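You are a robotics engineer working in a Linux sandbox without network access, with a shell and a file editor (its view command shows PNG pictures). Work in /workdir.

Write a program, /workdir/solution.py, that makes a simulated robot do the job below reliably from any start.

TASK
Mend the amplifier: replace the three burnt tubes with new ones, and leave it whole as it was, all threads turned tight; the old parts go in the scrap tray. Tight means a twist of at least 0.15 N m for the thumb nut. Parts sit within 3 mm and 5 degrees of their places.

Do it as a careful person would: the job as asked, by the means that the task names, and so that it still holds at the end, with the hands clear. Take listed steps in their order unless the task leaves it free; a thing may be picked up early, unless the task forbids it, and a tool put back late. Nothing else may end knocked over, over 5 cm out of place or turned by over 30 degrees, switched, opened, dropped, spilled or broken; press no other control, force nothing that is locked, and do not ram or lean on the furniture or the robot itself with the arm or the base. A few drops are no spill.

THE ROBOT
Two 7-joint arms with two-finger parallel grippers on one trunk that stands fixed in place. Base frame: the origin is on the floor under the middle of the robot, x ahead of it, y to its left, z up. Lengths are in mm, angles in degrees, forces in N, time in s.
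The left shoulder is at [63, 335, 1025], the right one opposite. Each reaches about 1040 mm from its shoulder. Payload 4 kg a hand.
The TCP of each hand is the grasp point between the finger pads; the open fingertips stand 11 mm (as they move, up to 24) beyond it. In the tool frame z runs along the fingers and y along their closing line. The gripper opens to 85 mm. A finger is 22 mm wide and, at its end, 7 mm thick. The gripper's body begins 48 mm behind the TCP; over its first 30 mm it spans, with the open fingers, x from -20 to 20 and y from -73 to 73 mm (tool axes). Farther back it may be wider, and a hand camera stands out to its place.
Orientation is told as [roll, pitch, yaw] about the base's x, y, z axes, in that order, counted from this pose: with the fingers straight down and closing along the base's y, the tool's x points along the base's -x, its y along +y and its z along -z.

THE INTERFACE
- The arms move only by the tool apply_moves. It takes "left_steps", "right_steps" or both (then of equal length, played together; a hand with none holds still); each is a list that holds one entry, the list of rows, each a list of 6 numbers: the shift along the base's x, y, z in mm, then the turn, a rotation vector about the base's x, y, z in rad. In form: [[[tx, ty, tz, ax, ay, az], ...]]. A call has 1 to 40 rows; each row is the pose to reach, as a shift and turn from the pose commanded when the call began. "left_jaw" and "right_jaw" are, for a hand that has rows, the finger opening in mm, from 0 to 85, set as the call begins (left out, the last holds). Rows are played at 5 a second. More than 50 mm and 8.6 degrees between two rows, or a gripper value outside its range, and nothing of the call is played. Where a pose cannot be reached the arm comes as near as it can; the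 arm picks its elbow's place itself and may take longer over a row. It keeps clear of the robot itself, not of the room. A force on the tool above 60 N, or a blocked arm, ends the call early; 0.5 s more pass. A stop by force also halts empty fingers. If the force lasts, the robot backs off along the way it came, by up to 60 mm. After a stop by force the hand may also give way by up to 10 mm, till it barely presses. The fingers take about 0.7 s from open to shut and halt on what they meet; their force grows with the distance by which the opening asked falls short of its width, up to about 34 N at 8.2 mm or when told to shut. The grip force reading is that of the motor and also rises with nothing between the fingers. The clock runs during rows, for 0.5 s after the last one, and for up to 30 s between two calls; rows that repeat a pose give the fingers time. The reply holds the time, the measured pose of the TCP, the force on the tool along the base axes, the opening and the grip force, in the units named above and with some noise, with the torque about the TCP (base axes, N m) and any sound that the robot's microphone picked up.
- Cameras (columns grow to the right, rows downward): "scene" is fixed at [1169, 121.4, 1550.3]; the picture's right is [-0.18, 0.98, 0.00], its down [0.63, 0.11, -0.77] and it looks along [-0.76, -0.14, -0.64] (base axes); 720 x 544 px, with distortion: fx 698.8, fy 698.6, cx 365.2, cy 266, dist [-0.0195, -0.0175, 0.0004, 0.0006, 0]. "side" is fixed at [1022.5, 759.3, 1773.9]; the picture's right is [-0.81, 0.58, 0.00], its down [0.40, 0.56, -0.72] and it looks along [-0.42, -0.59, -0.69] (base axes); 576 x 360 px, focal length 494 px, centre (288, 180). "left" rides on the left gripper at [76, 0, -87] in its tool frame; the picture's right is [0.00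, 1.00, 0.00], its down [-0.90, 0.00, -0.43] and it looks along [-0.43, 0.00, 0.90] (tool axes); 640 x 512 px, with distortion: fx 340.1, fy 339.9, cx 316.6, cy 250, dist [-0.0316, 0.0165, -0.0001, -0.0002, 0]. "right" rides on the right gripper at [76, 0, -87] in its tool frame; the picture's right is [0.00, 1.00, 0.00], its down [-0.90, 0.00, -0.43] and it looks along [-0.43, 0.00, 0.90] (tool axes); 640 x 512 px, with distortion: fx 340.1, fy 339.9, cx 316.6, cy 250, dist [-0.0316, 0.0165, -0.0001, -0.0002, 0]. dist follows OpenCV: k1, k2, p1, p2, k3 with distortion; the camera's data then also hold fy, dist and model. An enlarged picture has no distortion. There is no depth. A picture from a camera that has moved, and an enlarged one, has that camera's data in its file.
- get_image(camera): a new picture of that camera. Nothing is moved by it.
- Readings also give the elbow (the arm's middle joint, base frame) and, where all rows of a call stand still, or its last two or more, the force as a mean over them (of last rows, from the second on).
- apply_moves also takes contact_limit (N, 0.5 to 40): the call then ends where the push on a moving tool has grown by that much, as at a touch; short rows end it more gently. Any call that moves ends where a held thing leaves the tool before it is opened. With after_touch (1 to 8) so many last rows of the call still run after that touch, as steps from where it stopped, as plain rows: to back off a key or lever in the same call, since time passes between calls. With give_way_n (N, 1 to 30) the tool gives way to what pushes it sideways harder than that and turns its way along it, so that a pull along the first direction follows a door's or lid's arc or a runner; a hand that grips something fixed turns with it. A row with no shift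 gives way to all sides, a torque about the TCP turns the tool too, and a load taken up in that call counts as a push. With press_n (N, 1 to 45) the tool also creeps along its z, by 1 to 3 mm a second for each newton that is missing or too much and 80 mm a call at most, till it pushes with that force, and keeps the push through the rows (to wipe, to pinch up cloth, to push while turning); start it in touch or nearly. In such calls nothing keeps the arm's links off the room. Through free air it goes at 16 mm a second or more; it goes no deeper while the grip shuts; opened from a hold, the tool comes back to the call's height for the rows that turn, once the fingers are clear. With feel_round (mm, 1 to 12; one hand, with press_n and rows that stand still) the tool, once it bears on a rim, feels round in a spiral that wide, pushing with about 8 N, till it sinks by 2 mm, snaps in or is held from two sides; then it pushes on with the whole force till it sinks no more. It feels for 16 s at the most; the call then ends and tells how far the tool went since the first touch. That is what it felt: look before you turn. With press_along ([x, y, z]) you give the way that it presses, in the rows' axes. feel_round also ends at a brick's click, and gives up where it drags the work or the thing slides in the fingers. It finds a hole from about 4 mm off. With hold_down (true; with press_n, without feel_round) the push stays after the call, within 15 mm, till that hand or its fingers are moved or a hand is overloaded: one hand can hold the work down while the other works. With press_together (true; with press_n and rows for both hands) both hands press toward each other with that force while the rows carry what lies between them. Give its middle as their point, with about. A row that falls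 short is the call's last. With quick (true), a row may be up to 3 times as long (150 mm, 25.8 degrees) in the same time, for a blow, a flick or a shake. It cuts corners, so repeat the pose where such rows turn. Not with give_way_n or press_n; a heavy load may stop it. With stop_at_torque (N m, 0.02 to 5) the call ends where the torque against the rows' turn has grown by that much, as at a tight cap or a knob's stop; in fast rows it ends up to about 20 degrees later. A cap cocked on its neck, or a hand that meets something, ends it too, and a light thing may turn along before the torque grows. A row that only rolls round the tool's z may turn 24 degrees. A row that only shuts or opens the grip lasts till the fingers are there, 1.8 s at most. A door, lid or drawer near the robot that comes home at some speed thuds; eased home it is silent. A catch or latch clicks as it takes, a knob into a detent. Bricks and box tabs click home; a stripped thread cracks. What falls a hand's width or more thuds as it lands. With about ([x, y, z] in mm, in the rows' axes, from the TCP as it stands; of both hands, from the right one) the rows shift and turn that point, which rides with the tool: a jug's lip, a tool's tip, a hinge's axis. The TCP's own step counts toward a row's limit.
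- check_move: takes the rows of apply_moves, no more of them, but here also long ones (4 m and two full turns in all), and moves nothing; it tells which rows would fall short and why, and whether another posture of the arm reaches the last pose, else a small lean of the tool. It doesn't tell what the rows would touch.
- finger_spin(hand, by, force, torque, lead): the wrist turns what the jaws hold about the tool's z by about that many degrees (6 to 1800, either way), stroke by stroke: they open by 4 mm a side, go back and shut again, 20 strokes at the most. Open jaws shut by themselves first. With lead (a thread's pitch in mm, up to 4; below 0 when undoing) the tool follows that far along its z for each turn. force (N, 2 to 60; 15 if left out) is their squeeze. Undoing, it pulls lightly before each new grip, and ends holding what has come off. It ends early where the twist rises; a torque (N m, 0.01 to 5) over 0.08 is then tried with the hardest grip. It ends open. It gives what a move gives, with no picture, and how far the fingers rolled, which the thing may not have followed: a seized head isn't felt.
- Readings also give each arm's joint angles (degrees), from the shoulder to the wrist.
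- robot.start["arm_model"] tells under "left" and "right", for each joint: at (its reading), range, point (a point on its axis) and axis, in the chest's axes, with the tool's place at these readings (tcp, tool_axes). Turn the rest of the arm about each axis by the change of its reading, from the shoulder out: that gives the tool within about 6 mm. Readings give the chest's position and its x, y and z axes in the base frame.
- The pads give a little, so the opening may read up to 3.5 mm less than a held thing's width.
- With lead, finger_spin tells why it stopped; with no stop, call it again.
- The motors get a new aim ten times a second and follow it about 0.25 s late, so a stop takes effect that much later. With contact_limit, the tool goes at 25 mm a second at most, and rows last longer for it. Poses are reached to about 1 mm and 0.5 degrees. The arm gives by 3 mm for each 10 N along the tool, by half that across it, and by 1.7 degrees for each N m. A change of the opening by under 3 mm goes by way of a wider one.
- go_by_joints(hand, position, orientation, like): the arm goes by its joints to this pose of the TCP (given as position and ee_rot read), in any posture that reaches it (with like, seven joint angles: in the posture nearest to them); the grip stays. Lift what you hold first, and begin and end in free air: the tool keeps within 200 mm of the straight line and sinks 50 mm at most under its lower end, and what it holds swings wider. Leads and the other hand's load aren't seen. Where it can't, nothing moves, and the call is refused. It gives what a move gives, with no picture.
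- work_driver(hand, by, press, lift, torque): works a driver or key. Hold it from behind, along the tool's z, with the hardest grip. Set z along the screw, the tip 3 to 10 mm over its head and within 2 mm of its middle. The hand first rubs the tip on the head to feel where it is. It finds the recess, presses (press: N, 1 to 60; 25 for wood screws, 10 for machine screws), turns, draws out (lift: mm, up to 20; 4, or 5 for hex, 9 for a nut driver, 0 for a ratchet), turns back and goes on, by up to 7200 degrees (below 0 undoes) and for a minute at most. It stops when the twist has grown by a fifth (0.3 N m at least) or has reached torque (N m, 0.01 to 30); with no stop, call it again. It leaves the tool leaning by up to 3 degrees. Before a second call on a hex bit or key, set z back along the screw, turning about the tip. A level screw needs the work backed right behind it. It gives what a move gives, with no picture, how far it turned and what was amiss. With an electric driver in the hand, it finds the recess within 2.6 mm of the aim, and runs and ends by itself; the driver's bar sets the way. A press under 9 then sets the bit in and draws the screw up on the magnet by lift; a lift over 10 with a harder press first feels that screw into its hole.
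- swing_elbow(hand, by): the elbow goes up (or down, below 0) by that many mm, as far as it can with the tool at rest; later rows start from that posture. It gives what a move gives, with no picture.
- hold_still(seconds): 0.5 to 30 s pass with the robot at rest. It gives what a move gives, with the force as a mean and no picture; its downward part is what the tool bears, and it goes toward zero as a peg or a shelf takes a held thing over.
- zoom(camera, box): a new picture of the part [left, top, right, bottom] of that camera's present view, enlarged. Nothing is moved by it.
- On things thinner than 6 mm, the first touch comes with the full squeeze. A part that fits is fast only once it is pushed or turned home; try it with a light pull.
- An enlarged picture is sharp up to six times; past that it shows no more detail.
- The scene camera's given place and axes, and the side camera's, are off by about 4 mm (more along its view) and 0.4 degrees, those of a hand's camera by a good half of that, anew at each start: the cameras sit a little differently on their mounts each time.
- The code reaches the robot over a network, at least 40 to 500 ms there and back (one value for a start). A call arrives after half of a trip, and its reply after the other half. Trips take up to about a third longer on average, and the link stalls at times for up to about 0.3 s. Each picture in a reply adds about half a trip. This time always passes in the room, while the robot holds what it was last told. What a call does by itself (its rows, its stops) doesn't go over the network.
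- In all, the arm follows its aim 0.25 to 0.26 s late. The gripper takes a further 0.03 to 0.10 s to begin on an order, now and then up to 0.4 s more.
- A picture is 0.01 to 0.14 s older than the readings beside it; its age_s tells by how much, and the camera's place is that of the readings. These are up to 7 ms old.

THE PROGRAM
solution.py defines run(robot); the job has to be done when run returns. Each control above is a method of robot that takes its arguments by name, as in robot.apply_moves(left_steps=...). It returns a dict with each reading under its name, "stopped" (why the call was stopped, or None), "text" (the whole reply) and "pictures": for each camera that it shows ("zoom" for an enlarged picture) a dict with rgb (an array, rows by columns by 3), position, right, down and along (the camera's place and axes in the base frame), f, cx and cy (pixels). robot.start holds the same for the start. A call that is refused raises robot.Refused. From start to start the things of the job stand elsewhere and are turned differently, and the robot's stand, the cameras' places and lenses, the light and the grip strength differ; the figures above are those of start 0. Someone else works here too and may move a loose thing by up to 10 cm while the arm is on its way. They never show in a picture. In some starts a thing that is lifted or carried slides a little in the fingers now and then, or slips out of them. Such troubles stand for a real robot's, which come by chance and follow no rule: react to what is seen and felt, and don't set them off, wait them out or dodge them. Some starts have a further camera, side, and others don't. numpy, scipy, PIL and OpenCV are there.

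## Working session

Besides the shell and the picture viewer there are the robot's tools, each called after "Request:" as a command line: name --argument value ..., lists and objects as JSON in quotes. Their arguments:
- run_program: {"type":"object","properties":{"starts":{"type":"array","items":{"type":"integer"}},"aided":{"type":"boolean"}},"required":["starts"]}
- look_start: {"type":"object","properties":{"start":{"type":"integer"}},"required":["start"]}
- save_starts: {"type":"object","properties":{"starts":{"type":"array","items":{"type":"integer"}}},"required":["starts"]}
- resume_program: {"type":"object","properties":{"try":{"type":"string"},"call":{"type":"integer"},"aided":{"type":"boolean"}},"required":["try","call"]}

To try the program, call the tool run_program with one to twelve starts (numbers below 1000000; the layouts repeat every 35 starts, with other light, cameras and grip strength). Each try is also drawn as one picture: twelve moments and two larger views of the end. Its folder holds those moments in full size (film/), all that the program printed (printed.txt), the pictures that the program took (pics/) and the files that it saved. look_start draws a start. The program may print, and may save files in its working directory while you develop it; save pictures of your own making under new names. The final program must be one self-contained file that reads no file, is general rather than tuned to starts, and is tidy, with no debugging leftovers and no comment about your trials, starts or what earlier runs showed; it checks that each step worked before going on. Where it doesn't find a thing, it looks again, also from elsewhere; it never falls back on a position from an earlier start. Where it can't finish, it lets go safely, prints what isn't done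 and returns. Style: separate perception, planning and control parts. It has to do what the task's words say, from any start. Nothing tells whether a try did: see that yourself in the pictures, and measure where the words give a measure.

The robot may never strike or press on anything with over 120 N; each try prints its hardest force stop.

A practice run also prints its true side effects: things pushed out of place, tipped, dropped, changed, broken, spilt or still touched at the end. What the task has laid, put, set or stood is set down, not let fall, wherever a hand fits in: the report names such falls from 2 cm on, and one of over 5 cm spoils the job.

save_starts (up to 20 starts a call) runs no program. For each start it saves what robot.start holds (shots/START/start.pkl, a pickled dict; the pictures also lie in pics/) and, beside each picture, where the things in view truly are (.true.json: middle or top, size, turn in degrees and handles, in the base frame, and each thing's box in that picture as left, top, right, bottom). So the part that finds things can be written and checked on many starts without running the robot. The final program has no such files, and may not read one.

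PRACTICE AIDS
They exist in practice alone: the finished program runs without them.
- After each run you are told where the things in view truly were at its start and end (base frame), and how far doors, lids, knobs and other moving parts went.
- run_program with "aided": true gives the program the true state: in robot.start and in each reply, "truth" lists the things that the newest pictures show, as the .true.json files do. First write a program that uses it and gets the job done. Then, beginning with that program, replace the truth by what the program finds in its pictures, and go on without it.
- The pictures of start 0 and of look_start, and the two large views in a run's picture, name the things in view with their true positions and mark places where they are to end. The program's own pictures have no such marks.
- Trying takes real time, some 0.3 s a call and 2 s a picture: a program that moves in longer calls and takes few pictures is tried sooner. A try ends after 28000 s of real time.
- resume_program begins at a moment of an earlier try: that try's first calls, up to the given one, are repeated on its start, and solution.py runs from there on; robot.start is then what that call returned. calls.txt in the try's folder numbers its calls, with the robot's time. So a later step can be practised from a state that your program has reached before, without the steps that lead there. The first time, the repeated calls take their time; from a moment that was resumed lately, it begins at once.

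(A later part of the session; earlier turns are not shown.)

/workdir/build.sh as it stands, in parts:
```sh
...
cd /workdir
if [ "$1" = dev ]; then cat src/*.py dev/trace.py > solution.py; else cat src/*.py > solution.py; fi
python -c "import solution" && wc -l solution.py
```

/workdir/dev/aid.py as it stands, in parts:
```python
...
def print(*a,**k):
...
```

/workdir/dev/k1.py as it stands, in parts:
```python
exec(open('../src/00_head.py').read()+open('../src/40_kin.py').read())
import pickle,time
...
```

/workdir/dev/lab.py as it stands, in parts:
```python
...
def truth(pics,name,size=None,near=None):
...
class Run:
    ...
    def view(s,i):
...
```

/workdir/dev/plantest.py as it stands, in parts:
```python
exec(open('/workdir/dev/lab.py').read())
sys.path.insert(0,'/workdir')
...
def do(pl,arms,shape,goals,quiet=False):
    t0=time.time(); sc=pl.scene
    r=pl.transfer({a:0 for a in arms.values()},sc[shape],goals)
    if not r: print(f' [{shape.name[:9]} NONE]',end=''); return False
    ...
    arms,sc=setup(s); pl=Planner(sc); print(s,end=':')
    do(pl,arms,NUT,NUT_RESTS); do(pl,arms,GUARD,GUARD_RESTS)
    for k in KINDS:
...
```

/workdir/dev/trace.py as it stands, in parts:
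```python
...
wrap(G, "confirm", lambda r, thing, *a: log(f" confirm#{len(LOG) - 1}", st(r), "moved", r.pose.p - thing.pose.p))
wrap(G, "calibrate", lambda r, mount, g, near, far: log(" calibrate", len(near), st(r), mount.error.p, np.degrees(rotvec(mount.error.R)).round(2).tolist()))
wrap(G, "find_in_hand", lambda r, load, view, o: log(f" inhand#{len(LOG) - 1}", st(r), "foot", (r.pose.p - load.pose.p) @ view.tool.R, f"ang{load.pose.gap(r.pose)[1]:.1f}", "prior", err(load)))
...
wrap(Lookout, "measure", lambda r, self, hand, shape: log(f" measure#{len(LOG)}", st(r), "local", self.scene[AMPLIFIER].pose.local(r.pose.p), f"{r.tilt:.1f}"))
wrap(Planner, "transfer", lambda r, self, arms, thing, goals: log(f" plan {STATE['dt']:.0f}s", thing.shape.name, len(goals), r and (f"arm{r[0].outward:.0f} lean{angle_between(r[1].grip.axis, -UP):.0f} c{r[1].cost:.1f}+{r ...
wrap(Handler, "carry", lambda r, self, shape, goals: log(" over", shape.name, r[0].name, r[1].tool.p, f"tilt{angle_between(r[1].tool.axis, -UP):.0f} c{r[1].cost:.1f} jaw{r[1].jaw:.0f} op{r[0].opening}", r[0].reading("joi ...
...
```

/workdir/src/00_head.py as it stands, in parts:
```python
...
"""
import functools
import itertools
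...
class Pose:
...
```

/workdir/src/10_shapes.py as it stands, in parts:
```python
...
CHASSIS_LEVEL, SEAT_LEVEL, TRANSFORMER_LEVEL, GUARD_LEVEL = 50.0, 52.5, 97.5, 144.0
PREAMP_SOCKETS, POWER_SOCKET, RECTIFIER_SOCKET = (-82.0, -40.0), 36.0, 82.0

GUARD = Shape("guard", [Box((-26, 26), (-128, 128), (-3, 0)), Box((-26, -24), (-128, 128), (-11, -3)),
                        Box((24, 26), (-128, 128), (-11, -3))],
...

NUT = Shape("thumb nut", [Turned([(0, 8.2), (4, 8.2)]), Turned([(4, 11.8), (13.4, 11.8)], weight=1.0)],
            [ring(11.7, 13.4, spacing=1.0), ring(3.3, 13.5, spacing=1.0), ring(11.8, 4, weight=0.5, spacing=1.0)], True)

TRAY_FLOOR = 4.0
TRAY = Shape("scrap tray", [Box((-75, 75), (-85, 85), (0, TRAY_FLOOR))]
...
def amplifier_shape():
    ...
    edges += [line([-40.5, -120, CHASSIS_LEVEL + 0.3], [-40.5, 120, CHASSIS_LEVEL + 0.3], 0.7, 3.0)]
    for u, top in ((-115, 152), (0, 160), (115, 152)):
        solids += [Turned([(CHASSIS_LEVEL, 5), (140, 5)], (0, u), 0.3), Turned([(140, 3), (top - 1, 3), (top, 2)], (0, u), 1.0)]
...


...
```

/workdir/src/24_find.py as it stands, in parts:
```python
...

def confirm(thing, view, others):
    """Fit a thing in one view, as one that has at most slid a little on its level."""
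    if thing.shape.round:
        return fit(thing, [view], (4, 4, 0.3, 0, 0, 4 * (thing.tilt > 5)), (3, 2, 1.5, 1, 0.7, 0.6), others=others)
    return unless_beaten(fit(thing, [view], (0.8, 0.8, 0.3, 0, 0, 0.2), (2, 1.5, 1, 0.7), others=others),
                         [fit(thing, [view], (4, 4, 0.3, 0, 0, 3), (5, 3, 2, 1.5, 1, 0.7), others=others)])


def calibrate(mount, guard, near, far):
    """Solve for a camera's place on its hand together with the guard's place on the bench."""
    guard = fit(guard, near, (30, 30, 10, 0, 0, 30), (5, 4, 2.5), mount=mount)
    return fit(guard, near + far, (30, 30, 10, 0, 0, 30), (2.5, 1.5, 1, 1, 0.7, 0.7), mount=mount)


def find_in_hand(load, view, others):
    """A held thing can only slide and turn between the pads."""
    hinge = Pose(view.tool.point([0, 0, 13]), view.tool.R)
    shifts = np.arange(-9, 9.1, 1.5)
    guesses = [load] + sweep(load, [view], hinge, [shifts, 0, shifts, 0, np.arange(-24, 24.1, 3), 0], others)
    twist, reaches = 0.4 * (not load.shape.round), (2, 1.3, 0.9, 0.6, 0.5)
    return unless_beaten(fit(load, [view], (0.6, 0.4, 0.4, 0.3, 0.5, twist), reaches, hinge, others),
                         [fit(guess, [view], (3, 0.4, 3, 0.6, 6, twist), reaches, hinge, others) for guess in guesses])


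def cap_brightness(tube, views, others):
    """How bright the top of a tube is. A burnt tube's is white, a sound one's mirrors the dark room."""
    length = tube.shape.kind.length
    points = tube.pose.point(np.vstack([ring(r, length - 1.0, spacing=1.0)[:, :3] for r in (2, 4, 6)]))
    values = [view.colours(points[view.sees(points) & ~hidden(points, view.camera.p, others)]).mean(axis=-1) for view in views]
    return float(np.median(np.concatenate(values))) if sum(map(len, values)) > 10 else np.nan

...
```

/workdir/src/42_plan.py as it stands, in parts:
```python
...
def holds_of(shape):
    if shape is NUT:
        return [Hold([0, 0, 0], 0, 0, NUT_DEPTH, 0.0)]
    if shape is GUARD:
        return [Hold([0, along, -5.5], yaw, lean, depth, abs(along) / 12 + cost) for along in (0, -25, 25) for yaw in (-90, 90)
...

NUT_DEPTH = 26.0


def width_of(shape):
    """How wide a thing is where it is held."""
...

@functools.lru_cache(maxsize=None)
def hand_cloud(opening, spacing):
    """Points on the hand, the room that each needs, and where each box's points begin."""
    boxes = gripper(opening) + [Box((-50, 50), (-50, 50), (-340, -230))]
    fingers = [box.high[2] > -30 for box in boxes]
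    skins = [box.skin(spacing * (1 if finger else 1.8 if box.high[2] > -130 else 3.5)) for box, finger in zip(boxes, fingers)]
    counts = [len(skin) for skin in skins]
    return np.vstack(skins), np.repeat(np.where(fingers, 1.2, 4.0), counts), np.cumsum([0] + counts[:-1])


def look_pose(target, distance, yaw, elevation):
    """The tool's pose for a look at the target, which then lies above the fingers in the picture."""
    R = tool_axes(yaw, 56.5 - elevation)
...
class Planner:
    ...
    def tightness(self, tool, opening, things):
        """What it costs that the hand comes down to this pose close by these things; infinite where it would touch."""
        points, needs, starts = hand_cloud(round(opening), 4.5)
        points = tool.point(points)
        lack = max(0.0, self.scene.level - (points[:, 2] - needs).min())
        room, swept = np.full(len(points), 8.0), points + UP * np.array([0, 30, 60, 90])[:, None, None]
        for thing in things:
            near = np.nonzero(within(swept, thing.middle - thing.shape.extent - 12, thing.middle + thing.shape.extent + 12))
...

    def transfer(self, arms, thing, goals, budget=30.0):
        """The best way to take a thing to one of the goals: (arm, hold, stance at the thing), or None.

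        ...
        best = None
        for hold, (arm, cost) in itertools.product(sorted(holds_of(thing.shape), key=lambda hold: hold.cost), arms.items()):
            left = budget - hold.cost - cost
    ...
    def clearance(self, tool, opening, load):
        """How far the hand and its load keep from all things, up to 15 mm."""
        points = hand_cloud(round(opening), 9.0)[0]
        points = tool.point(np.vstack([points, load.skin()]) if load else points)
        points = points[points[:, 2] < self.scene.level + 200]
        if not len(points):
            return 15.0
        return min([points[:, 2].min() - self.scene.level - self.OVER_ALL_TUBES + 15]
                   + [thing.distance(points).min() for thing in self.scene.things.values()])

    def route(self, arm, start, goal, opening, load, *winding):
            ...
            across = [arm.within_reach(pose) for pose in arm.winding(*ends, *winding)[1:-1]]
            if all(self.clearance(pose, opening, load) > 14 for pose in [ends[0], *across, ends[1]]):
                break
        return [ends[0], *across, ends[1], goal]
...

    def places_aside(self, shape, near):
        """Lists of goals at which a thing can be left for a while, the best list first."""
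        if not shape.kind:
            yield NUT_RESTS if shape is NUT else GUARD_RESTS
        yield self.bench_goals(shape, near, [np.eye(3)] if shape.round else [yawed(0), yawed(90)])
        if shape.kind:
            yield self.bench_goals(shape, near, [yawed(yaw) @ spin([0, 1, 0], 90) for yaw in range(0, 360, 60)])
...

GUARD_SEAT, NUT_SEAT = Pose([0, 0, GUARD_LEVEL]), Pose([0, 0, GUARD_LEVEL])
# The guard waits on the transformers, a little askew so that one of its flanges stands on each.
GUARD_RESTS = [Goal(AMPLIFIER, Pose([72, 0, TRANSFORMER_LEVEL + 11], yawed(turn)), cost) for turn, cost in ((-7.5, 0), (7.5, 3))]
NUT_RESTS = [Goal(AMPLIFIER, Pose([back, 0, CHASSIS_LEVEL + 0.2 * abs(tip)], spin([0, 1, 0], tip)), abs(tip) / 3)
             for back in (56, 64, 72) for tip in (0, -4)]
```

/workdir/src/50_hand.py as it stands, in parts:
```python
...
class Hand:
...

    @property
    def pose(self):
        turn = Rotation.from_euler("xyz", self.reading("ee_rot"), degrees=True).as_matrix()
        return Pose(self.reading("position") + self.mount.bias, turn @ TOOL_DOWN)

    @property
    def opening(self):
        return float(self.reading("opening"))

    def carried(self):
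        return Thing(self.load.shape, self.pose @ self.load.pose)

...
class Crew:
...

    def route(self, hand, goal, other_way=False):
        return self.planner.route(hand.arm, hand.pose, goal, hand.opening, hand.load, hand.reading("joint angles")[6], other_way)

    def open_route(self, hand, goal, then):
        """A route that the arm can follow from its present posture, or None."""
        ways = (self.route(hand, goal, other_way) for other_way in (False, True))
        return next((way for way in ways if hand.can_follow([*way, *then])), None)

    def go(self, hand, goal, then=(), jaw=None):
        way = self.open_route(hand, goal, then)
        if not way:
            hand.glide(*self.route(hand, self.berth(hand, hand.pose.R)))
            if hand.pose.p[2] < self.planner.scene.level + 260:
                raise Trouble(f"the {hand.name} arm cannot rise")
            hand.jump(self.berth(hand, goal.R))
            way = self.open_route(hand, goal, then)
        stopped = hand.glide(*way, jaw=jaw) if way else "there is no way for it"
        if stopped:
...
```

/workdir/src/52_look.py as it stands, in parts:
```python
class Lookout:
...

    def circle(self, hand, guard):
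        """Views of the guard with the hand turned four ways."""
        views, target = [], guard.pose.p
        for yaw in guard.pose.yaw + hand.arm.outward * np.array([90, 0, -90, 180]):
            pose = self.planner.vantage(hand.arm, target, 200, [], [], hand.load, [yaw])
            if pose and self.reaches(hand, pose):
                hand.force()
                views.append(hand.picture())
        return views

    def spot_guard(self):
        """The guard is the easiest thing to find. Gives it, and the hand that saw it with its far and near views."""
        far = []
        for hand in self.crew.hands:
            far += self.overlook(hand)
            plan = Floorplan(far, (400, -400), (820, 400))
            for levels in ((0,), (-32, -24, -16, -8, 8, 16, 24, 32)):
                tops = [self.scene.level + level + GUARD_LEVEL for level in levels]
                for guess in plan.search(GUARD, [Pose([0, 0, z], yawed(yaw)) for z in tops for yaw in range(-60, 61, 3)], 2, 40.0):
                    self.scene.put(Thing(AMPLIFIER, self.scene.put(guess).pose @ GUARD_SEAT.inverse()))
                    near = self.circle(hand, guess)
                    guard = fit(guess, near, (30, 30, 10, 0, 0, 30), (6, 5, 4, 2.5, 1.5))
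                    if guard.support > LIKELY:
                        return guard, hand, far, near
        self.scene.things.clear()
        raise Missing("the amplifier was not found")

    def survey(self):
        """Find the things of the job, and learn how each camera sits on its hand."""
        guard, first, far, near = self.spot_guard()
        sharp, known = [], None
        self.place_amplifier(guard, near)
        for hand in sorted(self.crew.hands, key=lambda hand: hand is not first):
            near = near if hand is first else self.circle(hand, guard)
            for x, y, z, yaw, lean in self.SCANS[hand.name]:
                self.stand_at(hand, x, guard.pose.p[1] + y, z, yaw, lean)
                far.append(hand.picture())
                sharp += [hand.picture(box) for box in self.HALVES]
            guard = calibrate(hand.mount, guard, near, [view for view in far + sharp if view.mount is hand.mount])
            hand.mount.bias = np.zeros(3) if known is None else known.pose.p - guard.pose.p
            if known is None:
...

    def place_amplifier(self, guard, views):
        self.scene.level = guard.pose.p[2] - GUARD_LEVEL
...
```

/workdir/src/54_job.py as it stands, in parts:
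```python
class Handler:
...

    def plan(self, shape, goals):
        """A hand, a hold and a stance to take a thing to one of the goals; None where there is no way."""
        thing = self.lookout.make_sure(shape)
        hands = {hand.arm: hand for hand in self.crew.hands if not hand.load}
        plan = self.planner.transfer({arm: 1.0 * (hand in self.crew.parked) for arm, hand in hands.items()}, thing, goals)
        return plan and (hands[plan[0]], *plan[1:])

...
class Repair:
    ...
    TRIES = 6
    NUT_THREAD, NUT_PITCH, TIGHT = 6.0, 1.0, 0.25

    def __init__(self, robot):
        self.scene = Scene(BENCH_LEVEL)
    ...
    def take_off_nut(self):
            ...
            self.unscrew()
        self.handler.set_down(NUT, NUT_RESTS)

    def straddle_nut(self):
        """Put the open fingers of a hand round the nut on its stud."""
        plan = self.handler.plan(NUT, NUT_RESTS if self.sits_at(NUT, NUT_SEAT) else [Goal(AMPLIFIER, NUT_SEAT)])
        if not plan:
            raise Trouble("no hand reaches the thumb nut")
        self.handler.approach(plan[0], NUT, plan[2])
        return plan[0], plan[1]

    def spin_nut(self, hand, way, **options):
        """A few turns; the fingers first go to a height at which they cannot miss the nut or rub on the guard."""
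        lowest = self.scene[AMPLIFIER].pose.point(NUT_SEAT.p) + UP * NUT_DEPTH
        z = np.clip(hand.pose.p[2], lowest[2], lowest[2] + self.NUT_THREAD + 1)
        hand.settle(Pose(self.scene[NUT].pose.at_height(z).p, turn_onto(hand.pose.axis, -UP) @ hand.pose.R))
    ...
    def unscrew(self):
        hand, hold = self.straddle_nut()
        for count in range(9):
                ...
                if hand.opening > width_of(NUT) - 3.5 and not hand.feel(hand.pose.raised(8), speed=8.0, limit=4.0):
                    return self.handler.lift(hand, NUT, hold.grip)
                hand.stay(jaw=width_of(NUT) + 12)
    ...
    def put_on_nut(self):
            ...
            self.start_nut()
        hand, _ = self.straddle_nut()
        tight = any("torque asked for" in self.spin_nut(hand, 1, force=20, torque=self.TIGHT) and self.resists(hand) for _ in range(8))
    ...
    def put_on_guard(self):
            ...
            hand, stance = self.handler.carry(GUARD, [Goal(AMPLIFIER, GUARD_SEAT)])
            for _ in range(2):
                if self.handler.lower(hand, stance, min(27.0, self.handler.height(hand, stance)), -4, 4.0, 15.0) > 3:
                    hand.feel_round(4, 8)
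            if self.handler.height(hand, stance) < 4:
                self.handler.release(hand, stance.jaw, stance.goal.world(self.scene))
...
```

View /workdir/m.png

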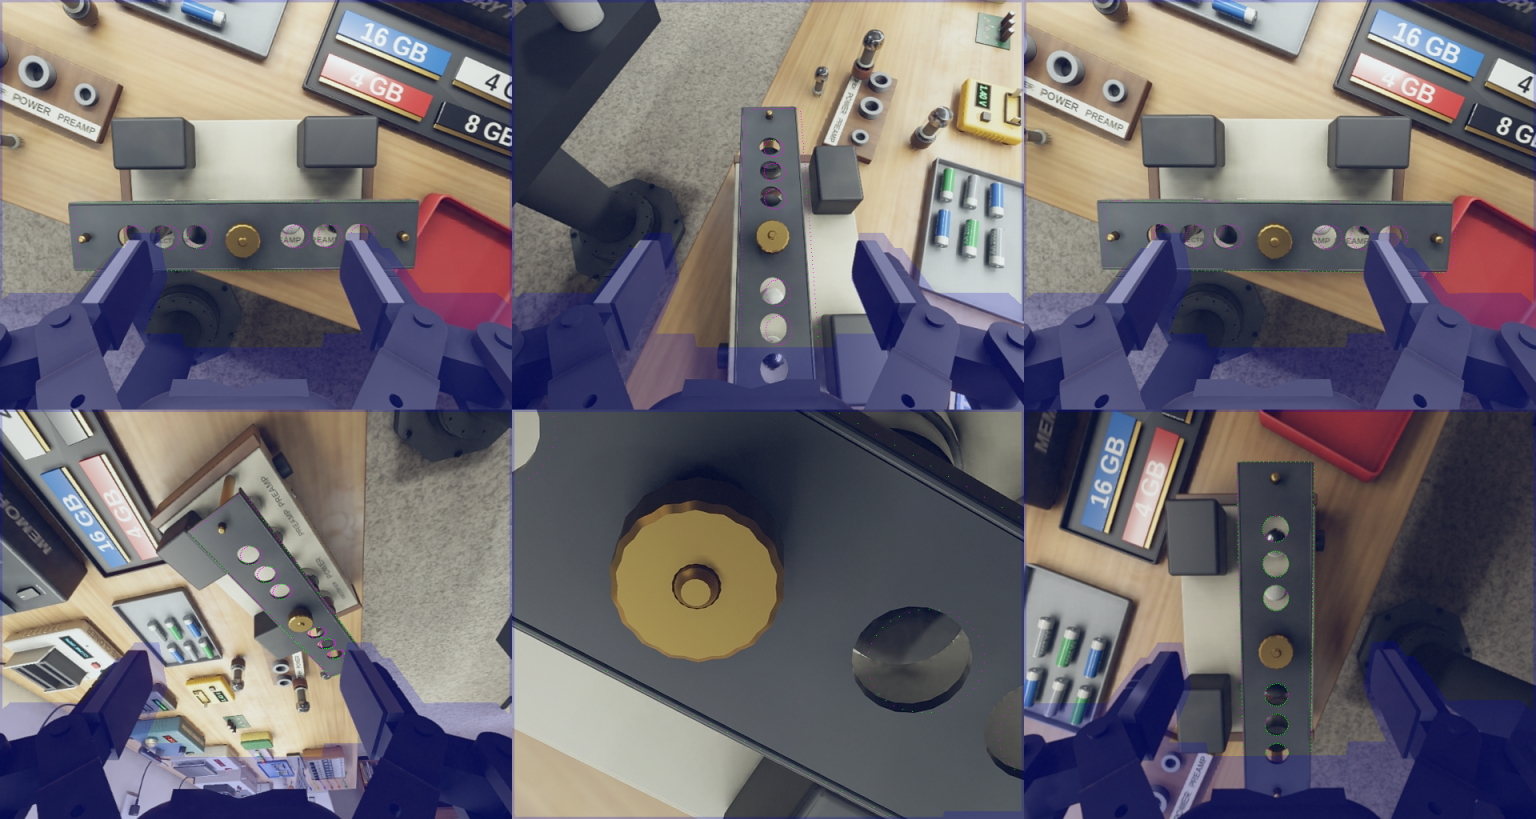

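```bash
cd /workdir; cat > dev/ed.py <<'E'
def sub(p,*pairs):
    p='/workdir/'+p; s=open(p).read()
    for a,b in pairs:
        assert s.count(a)==1,(p,a,s.count(a))
        s=s.replace(a,b)
    open(p,'w').write(s)
def between(p,a,b,new):
    p='/workdir/'+p; s=open(p).read(); assert s.count(a)==1,(a,s.count(a)); i=s.index(a); j=s.index(b,i+1) if b else len(s)
    open(p,'w').write(s[:i]+new+s[j:])
E
python - <<'E'
import sys; sys.path.insert(0,'/workdir/dev')
from ed import *
between('src/10_shapes.py','NUT = Shape(','TRAY_FLOOR =','''NUT = Shape("thumb nut", [Turned([(0, 8.2), (4.3, 8.2)]), Turned([(4.3, 11.85), (13.1, 11.85)], weight=1.0), Turned([(13.1, 11.85), (14, 10.8)])],
            [ring(r, z, weight=w, spacing=1.0) for r, z, w in ((3.3, 14, 1.0), (10.8, 14, 0.8), (11.85, 13.1, 0.8), (11.85, 4.3, 0.6))], True)

''')
between('src/24_find.py','def confirm(','def find_in_hand','''def confirm(thing, view, others):
    """Fit a thing in one view, as one that has at most slid a little on its level."""
    turns = thing.tilt > 5 or not thing.shape.round
    ticks = np.arange(-7.5, 7.6, 1.5)
    guesses = sweep(thing, [view], Pose(thing.middle), [ticks, ticks, 0, 0, 0, (-3, -1.5, 0, 1.5, 3) if turns else 0], others, 2, 0.9)
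    return unless_beaten(fit(thing, [view], (0.8, 0.8, 0.3, 0, 0, turns * 30 / thing.shape.extent), (2, 1.5, 1, 0.7, 0.6), others=others),
                         [fit(guess, [view], (4, 4, 0.3, 0, 0, 3 * turns), (2, 1.5, 1, 0.7, 0.6), others=others) for guess in guesses])


def locate(guard, view):
    """Where the guard appears in one view, from a rough guess."""
    ticks = np.arange(-14, 14.1, 2)
    guesses = sweep(guard, [view], Pose(guard.middle), [ticks, ticks, (-8, -4, 0, 4, 8), 0, 0, (-2, 0, 2)], count=3, blur=1.3)
    return best_of(fit(guess, [view], (10, 10, 10, 0, 0, 5), (3, 2, 1.5, 1, 0.8)) for guess in guesses)


def calibrate(mount, guard, near, far, known):
    """Solve for a camera's place on its hand together with the guard's place on the bench, which may be known well."""
    mount.error, spread = Pose([0, 0, 0]), 1.0 if known else 10.0
    seen = [(view, found) for view, found in ((view, locate(guard, view)) for view in near) if found.support > PLAIN_TO_SEE]
    if len(seen) < (1 if known else 2):
        return Thing(GUARD, guard.pose)
    slopes = np.vstack([np.hstack([spread * np.eye(3), -view.given.R * MOUNT_SPREAD[:3]]) for view, _ in seen])
    shifts = np.linalg.solve(slopes.T @ slopes + np.eye(6), slopes.T @ np.hstack([found.pose.p - guard.pose.p for _, found in seen]))
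    mount.error = Pose(shifts[3:] * MOUNT_SPREAD[:3])
    guard = Thing(GUARD, Pose(guard.pose.p + spread * shifts[:3], seen[0][1].pose.R))
    return fit(guard, near + far, (spread, spread, spread, 0, 0, 3), (2.5, 2.5, 1.5, 1, 1, 0.7, 0.7), mount=mount)


''')
sub('src/42_plan.py',
('''        return [Hold([0, 0, 0], 0, 0, NUT_DEPTH, 0.0)]
''','''        return [Hold([0, 0, 8.7], 0, lean, FINGER_TIP - (6.7 - 11 * abs(np.sin(np.radians(lean)))) / np.cos(np.radians(lean)), cost)
                for lean, cost in ((0, 0), (8, 2), (-8, 2), (16, 4), (-16, 4))]
'''),
('''NUT_DEPTH = 26.0


''',''),
('''@functools.lru_cache(maxsize=None)
def hand_cloud(opening, spacing):
    """Points on the hand, the room that each needs, and where each box's points begin."""
    boxes = gripper(opening) + [Box((-50, 50), (-50, 50), (-340, -230))]
    fingers = [box.high[2] > -30 for box in boxes]
    skins = [box.skin(spacing * (1 if finger else 1.8 if box.high[2] > -130 else 3.5)) for box, finger in zip(boxes, fingers)]
''','''@functools.lru_cache(maxsize=None)
def hand_shape(opening):
    return Shape("hand", gripper(opening) + [Box((-50, 50), (-50, 50), (-340, -230))], [NO_EDGES])


@functools.lru_cache(maxsize=None)
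def hand_cloud(opening):
    """Points on the hand, the room that each needs, and where each box's points begin."""
    boxes = hand_shape(opening).solids
    fingers = [box.high[2] > -30 for box in boxes]
    skins = [box.skin(4.5 if finger else 8.0 if box.high[2] > -130 else 16.0) for box, finger in zip(boxes, fingers)]
'''),
('hand_cloud(round(opening), 4.5)','hand_cloud(round(opening))'),
('''        lack = max(0.0, self.scene.level - (points[:, 2] - needs).min())
''','''        lack = max(0.0, self.scene.level - (points[:, 2] - needs).min())
        lack = max(lack, 4 - Thing(hand_shape(round(opening)), tool).distance(self.scene[AMPLIFIER].pose.point(POST_POINTS)).min())
'''),
('''        points = hand_cloud(round(opening), 9.0)[0]
        points = tool.point(np.vstack([points, load.skin()]) if load else points)
        points = points[points[:, 2] < self.scene.level + 200]
        if not len(points):
            return 15.0
        return min([points[:, 2].min() - self.scene.level - self.OVER_ALL_TUBES + 15]
                   + [thing.distance(points).min() for thing in self.scene.things.values()])
''','''        movers = [Thing(hand_shape(round(opening)), tool)] + ([Thing(load.shape, tool @ load.pose)] if load else [])
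        lowest = min(mover.skin(12.0)[:, 2].min() for mover in movers)
        points = np.vstack([NO_EDGES[:, :3]] + [thing.skin() for thing in self.scene.things.values()])
        points = points[points[:, 2] > lowest - 15]
        return min([lowest - self.scene.level - self.OVER_ALL_TUBES + 15] + [mover.distance(points).min(initial=15.0) for mover in movers])
'''),
('''            if all(self.clearance(pose, opening, load) > 14 for pose in [ends[0], *across, ends[1]]):
''','''            poses = [ends[0], *across, ends[1]]
            if all(self.clearance(a.toward(b, share), opening, load) > 14 for a, b in zip(poses, poses[1:]) for share in (0, 0.33, 0.67, 1)):
'''),
('''    def transfer(self, arms, thing, goals, budget=30.0):
''','''    def transfer(self, arms, thing, holds, goals, budget=30.0):
'''),
('sorted(holds_of(thing.shape), key=','sorted(holds, key='),
('''    def places_aside(self, shape, near):
        """Lists of goals at which a thing can be left for a while, the best list first."""
        if not shape.kind:
            yield NUT_RESTS if shape is NUT else GUARD_RESTS
        yield self.bench_goals(shape, near, [np.eye(3)] if shape.round else [yawed(0), yawed(90)])
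''','''    def nut_rests(self):
        """The nut waits between the transformers, or on the bench."""
        between = [Goal(AMPLIFIER, Pose([back, 0, CHASSIS_LEVEL])) for back in (60, 68)]
        return between + self.bench_goals(NUT, self.scene[AMPLIFIER].pose.point([-110, 0, 0]), [np.eye(3)])

    def places_aside(self, shape, near):
        """Lists of goals at which a thing can be left for a while, the best list first."""
        if not shape.kind:
            yield self.nut_rests() if shape is NUT else GUARD_RESTS
        yield self.bench_goals(shape, near, [np.eye(3)] if shape.round else [yawed(0), yawed(90)])
'''),
)
between('src/42_plan.py','NUT_RESTS = [',None,'')
sub('src/42_plan.py',('''GUARD_SEAT, NUT_SEAT =''','''POST_POINTS = np.array([[0, u, z] for u, top in POSTS for z in np.arange(top - 2, CHASSIS_LEVEL, -6)], float)
GUARD_SEAT, NUT_SEAT ='''))
sub('src/10_shapes.py',('for u, top in ((-115, 152), (0, 160), (115, 152)):','for u, top in POSTS:'),
('''PREAMP_SOCKETS, POWER_SOCKET, RECTIFIER_SOCKET = (-82.0, -40.0), 36.0, 82.0
''','''PREAMP_SOCKETS, POWER_SOCKET, RECTIFIER_SOCKET = (-82.0, -40.0), 36.0, 82.0
POSTS = ((-115, 152), (0, 160), (115, 152))
'''))
sub('src/50_hand.py',
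('''    def route(self, hand, goal, other_way=False):
        return self.planner.route(hand.arm, hand.pose, goal, hand.opening, hand.load, hand.reading("joint angles")[6], other_way)

    def open_route(self, hand, goal, then):
        """A route that the arm can follow from its present posture, or None."""
        ways = (self.route(hand, goal, other_way) for other_way in (False, True))
        return next((way for way in ways if hand.can_follow([*way, *then])), None)

    def go(self, hand, goal, then=(), jaw=None):
        way = self.open_route(hand, goal, then)
        if not way:
            hand.glide(*self.route(hand, self.berth(hand, hand.pose.R)))
            if hand.pose.p[2] < self.planner.scene.level + 260:
                raise Trouble(f"the {hand.name} arm cannot rise")
            hand.jump(self.berth(hand, goal.R))
            way = self.open_route(hand, goal, then)
''','''    def route(self, hand, goal, jaw=None, other_way=False):
        opening = max(hand.opening, jaw or 0.0)
        return self.planner.route(hand.arm, hand.pose, goal, opening, hand.load, hand.reading("joint angles")[6], other_way)

    def open_route(self, hand, goal, then, jaw):
        """A route that the arm can follow from its present posture, or None."""
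        ways = (self.route(hand, goal, jaw, other_way) for other_way in (False, True))
        return next((way for way in ways if hand.can_follow([*way, *then])), None)

    def change_posture(self, hand, goal):
        """At its berth, the arm takes a posture that suits the goal."""
        hand.glide(*self.route(hand, self.berth(hand, hand.pose.R)))
        if hand.pose.p[2] < self.planner.scene.level + 260:
            raise Trouble(f"the {hand.name} arm cannot rise")
        hand.jump(self.berth(hand, goal.R))

    def go(self, hand, goal, then=(), jaw=None):
        if hand.bent_backward:
            with contextlib.suppress(Trouble):
                self.change_posture(hand, goal)
        way = self.open_route(hand, goal, then, jaw)
        if not way:
            self.change_posture(hand, goal)
            way = self.open_route(hand, goal, then, jaw)
'''),
('''    def carried(self):
''','''    @property
    def bent_backward(self):
        """Whether the first joint has turned away from the hand, so that the second one has to bend back."""
        first, second = self.reading("joint angles")[:2]
        return abs(first) > 70 and second < 0 and not self.load

    def carried(self):
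'''))
sub('src/00_head.py',('import functools','import contextlib\nimport functools'))
between('src/52_look.py','    def circle(self','    def place_amplifier','''    def circle(self, hand, guard):
        """Views of the guard with the hand turned four ways."""
        views = []
        for yaw in guard.pose.yaw + hand.arm.outward * np.array([90, 0, -90, 180]):
            poses = (self.planner.vantage(hand.arm, guard.pose.p, 200, [], [], hand.load, [yaw + off]) for off in (0, 20, -20, 40, -40))
            if any(pose and self.reaches(hand, pose) for pose in poses):
                hand.force()
                views.append(hand.picture())
        return views

    def spot_guard(self):
        """The guard is the easiest thing to find. Gives it, and the hand that saw it with its far and near views."""
        far = []
        for hand in self.crew.hands:
            far += self.overlook(hand)
            plan = Floorplan(far, (400, -400), (820, 400))
            for levels in ((0,), (-32, -24, -16, -8, 8, 16, 24, 32)):
                tops = [self.scene.level + level + GUARD_LEVEL for level in levels]
                for guess in plan.search(GUARD, [Pose([0, 0, z], yawed(yaw)) for z in tops for yaw in range(-60, 61, 3)], 2, 40.0):
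                    self.scene.put(Thing(AMPLIFIER, self.scene.put(guess).pose @ GUARD_SEAT.inverse()))
                    near = self.circle(hand, guess)
                    guard = calibrate(hand.mount, guess, near, [], known=False)
                    if guard.support > PLAIN_TO_SEE:
                        return guard, hand, far, near
                    hand.mount.error = Pose([0, 0, 0])
        self.scene.things.clear()
        raise Missing("the amplifier was not found")

    def survey(self):
        """Find the things of the job, and learn how each camera sits on its hand."""
        for hand in self.crew.hands:
            hand.mount = Mount()
        guard, first, far, near = self.spot_guard()
        self.place_amplifier(guard, near)
        sharp = []
        for hand in sorted(self.crew.hands, key=lambda hand: hand is not first):
            near = near if hand is first else self.circle(hand, guard)
            for x, y, z, yaw, lean in self.SCANS[hand.name]:
                self.stand_at(hand, x, guard.pose.p[1] + y, z, yaw, lean)
                far.append(hand.picture())
                sharp += [hand.picture(box) for box in self.HALVES]
            seen = calibrate(hand.mount, guard, near, [view for view in far + sharp if view.mount is hand.mount], hand is not first)
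            if seen.support < PLAIN_TO_SEE:
                raise Trouble(f"the {hand.name} camera does not agree with itself about the guard")
            if hand is first:
                guard = seen
                self.place_amplifier(guard, near)
            hand.mount.bias = guard.pose.p - seen.pose.p
        self.read_bench(far, sharp)

''')
sub('src/54_job.py',
('''    def plan(self, shape, goals):
''','''    def plan(self, shape, goals, holds=None):
'''),
('''        plan = self.planner.transfer({arm: 1.0 * (hand in self.crew.parked) for arm, hand in hands.items()}, thing, goals)
''','''        arms = {arm: 1.0 * (hand in self.crew.parked) for arm, hand in hands.items()}
        plan = self.planner.transfer(arms, thing, holds or holds_of(shape), goals)
'''),
('''        self.handler.set_down(NUT, NUT_RESTS)

    def straddle_nut(self):
        """Put the open fingers of a hand round the nut on its stud."""
        plan = self.handler.plan(NUT, NUT_RESTS if self.sits_at(NUT, NUT_SEAT) else [Goal(AMPLIFIER, NUT_SEAT)])
''','''        self.handler.set_down(NUT, self.planner.nut_rests())

    def straddle_nut(self, goals):
        """Put the open fingers of a hand that can take the nut to a goal straight round it on its stud."""
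        plan = self.handler.plan(NUT, goals, [self.UPRIGHT_HOLD])
'''),
('''        return plan[0], plan[1]
''','''        return plan[0]
'''),
('''        lowest = self.scene[AMPLIFIER].pose.point(NUT_SEAT.p) + UP * NUT_DEPTH
''','''        lowest = (self.scene[AMPLIFIER].pose @ NUT_SEAT @ self.UPRIGHT_HOLD.grip.inverse()).p
'''),
('hand, hold = self.straddle_nut()','hand = self.straddle_nut(self.planner.nut_rests())'),
('self.handler.lift(hand, NUT, hold.grip)','self.handler.lift(hand, NUT, self.UPRIGHT_HOLD.grip)'),
('hand, _ = self.straddle_nut()','hand = self.straddle_nut([Goal(AMPLIFIER, NUT_SEAT)])'),
('''    NUT_THREAD, NUT_PITCH, TIGHT = 6.0, 1.0, 0.25
''','''    NUT_THREAD, NUT_PITCH, TIGHT = 6.0, 1.0, 0.25
    UPRIGHT_HOLD = holds_of(NUT)[0]
'''),
('''            for _ in range(2):
                if self.handler.lower(hand, stance, min(27.0, self.handler.height(hand, stance)), -4, 4.0, 15.0) > 3:
                    hand.feel_round(4, 8)
''','''            self.handler.lower(hand, stance, 27, -4, 4.0, 15.0)
            for _ in range(3):
                if self.handler.height(hand, stance) > 3:
                    hand.feel_round(4, 8)
'''))
sub('dev/trace.py',('lambda r, mount, g, near, far:','lambda r, mount, g, near, far, known:'),('lambda r, self, arms, thing, goals:','lambda r, self, arms, thing, holds, goals:'))
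sub('dev/plantest.py',('sc[shape],goals)','sc[shape],holds_of(shape),goals)'),('NUT,NUT_RESTS','NUT,pl.nut_rests()'))
E
cat > dev/c7.py <<'E'
exec(open('/workdir/dev/lab.py').read())
rng=np.random.default_rng(1)
for d in ('017_start33','017_start0','017_start19','017_start6'):
    r=Run(d); g=r.scene(r.tagged('straddle')[0])[GUARD]; t=truth(r.L,'tube guard')['centre']
    for h in ('right','left'):
        out=[]
        for trial in range(3):
            M=Mount(); r.M[h]=M; off=Pose(rng.normal(0,1,3)*[2,2,4]*(trial>0),from_rotvec(np.radians(rng.normal(0,.25,3))*(trial>0)))
            def V(i):
                v=r.view(i); v.given=v.given@off; return v
            ids=[i for i in r.tagged('circle') if r.L[i]['hand']==h]
            if d.endswith('33') and h=='right': ids=[2,4] if trial<2 else [27]
            near=[V(i) for i in ids]; far=[V(i) for i in r.tagged('overlook')+r.tagged('run/attempt/survey') if r.L[i]['hand']==h]
            known=trial==2; g0=Thing(GUARD,g.pose if known else Pose(g.pose.p+rng.uniform(-7,7,3),yawed(rng.uniform(-2,2))@g.pose.R))
            t0=time.time(); s=calibrate(M,g0,near,far,known)
            out.append(f"{s.support:.2f} {(s.middle-t).round(1)} m{(off@M.error).p.round(1)} {time.time()-t0:.0f}s")
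        print(d,h,*out,sep=' | ')
E
python dev/c7.py
```

```text
017_start33 | right | 0.64 [-0.5  0.8  0.6] m[2.8 1.4 0.9] 2s | 0.45 [-0.7  0.7 -0.3] m[3.  1.3 1.5] 1s | 0.24 [-0.2  2.8 -0.2] m[2.9 0.2 0.2] 1s
017_start33 | left | 0.61 [0.2 0.  0.2] m[ 0.2  0.1 -0.1] 2s | 0.61 [0.2 0.  0.3] m[ 0.5 -0.2 -0. ] 2s | 0.60 [0.2 0.  0.2] m[ 0.1  0.3 -0.2] 2s
017_start0 | right | 0.66 [ 0.5 -0.4  1.1] m[-2.3  0.3 -3.3] 2s | 0.65 [ 0.5 -0.4  1.1] m[-2.5 -0.  -3.2] 2s | 0.65 [ 0.4 -0.4  0.7] m[-2.5  0.6 -3.1] 2s
017_start0 | left | 0.63 [0.7 0.6 0.7] m[-0.9 -0.3  2.6] 2s | 0.62 [0.7 0.6 0.6] m[-0.8 -0.1  2.7] 2s | 0.63 [0.7 0.6 1. ] m[-1.2  0.3  2.1] 3s
017_start19 | right | 0.63 [0.1 0.3 0.6] m[ 0.1 -0.1 -2.3] 3s | 0.63 [0.1 0.3 0.6] m[ 0.5  0.1 -2.5] 3s | 0.62 [0.1 0.3 0.5] m[ 0.9 -0.1 -2.5] 3s
017_start19 | left | 0.64 [-0.6 -0.5 -0.1] m[ 0.6  1.1 -4.6] 2s | 0.64 [-0.6 -0.4 -0. ] m[-0.   1.4 -4.8] 2s | 0.61 [-0.7 -0.5 -0.2] m[ 1.1  0.4 -4.4] 2s
017_start6 | right | 0.67 [1.3 0.4 1.7] m[ 0.5  2.6 -2.9] 3s | 0.66 [1.3 0.3 2.1] m[ 0.8  2.7 -3.2] 3s | 0.66 [1.3 0.4 0.8] m[ 0.2  2.5 -2.1] 3s
017_start6 | left | 0.63 [0.1 1.1 0.1] m[ 0.4 -0.1  3.1] 3s | 0.62 [ 0.2  1.1 -0.5] m[ 0.3 -1.7  3.8] 3s | 0.57 [0.1 1.3 1. ] m[1.1 0.5 2. ] 3s
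```

```bash
cd /workdir; ls; ls runs | tail -20; wc -l src/*.py; cat build.sh
```

```text
__pycache__
build.sh
dev
m.png
m2.png
mont.py
pics
runs
shots
solution.py
src
start0
summ.py
014_start17
014_start22
014_start25
014_start26
014_start29
014_start4
015_start0
015_start1
016_start0
016_start1
016_start19
016_start34
017_start0
017_start1
017_start13
017_start19
017_start2
017_start33
017_start34
017_start6
   116 src/00_head.py
   287 src/10_shapes.py
   272 src/20_view.py
   113 src/22_search.py
   195 src/24_find.py
   107 src/40_kin.py
   268 src/42_plan.py
   222 src/50_hand.py
   230 src/52_look.py
   341 src/54_job.py
  2151 total
#!/bin/sh
cd /workdir
if [ "$1" = dev ]; then cat src/*.py dev/trace.py > solution.py; else cat src/*.py > solution.py; fi
python -c "import solution" && wc -l solution.py
```

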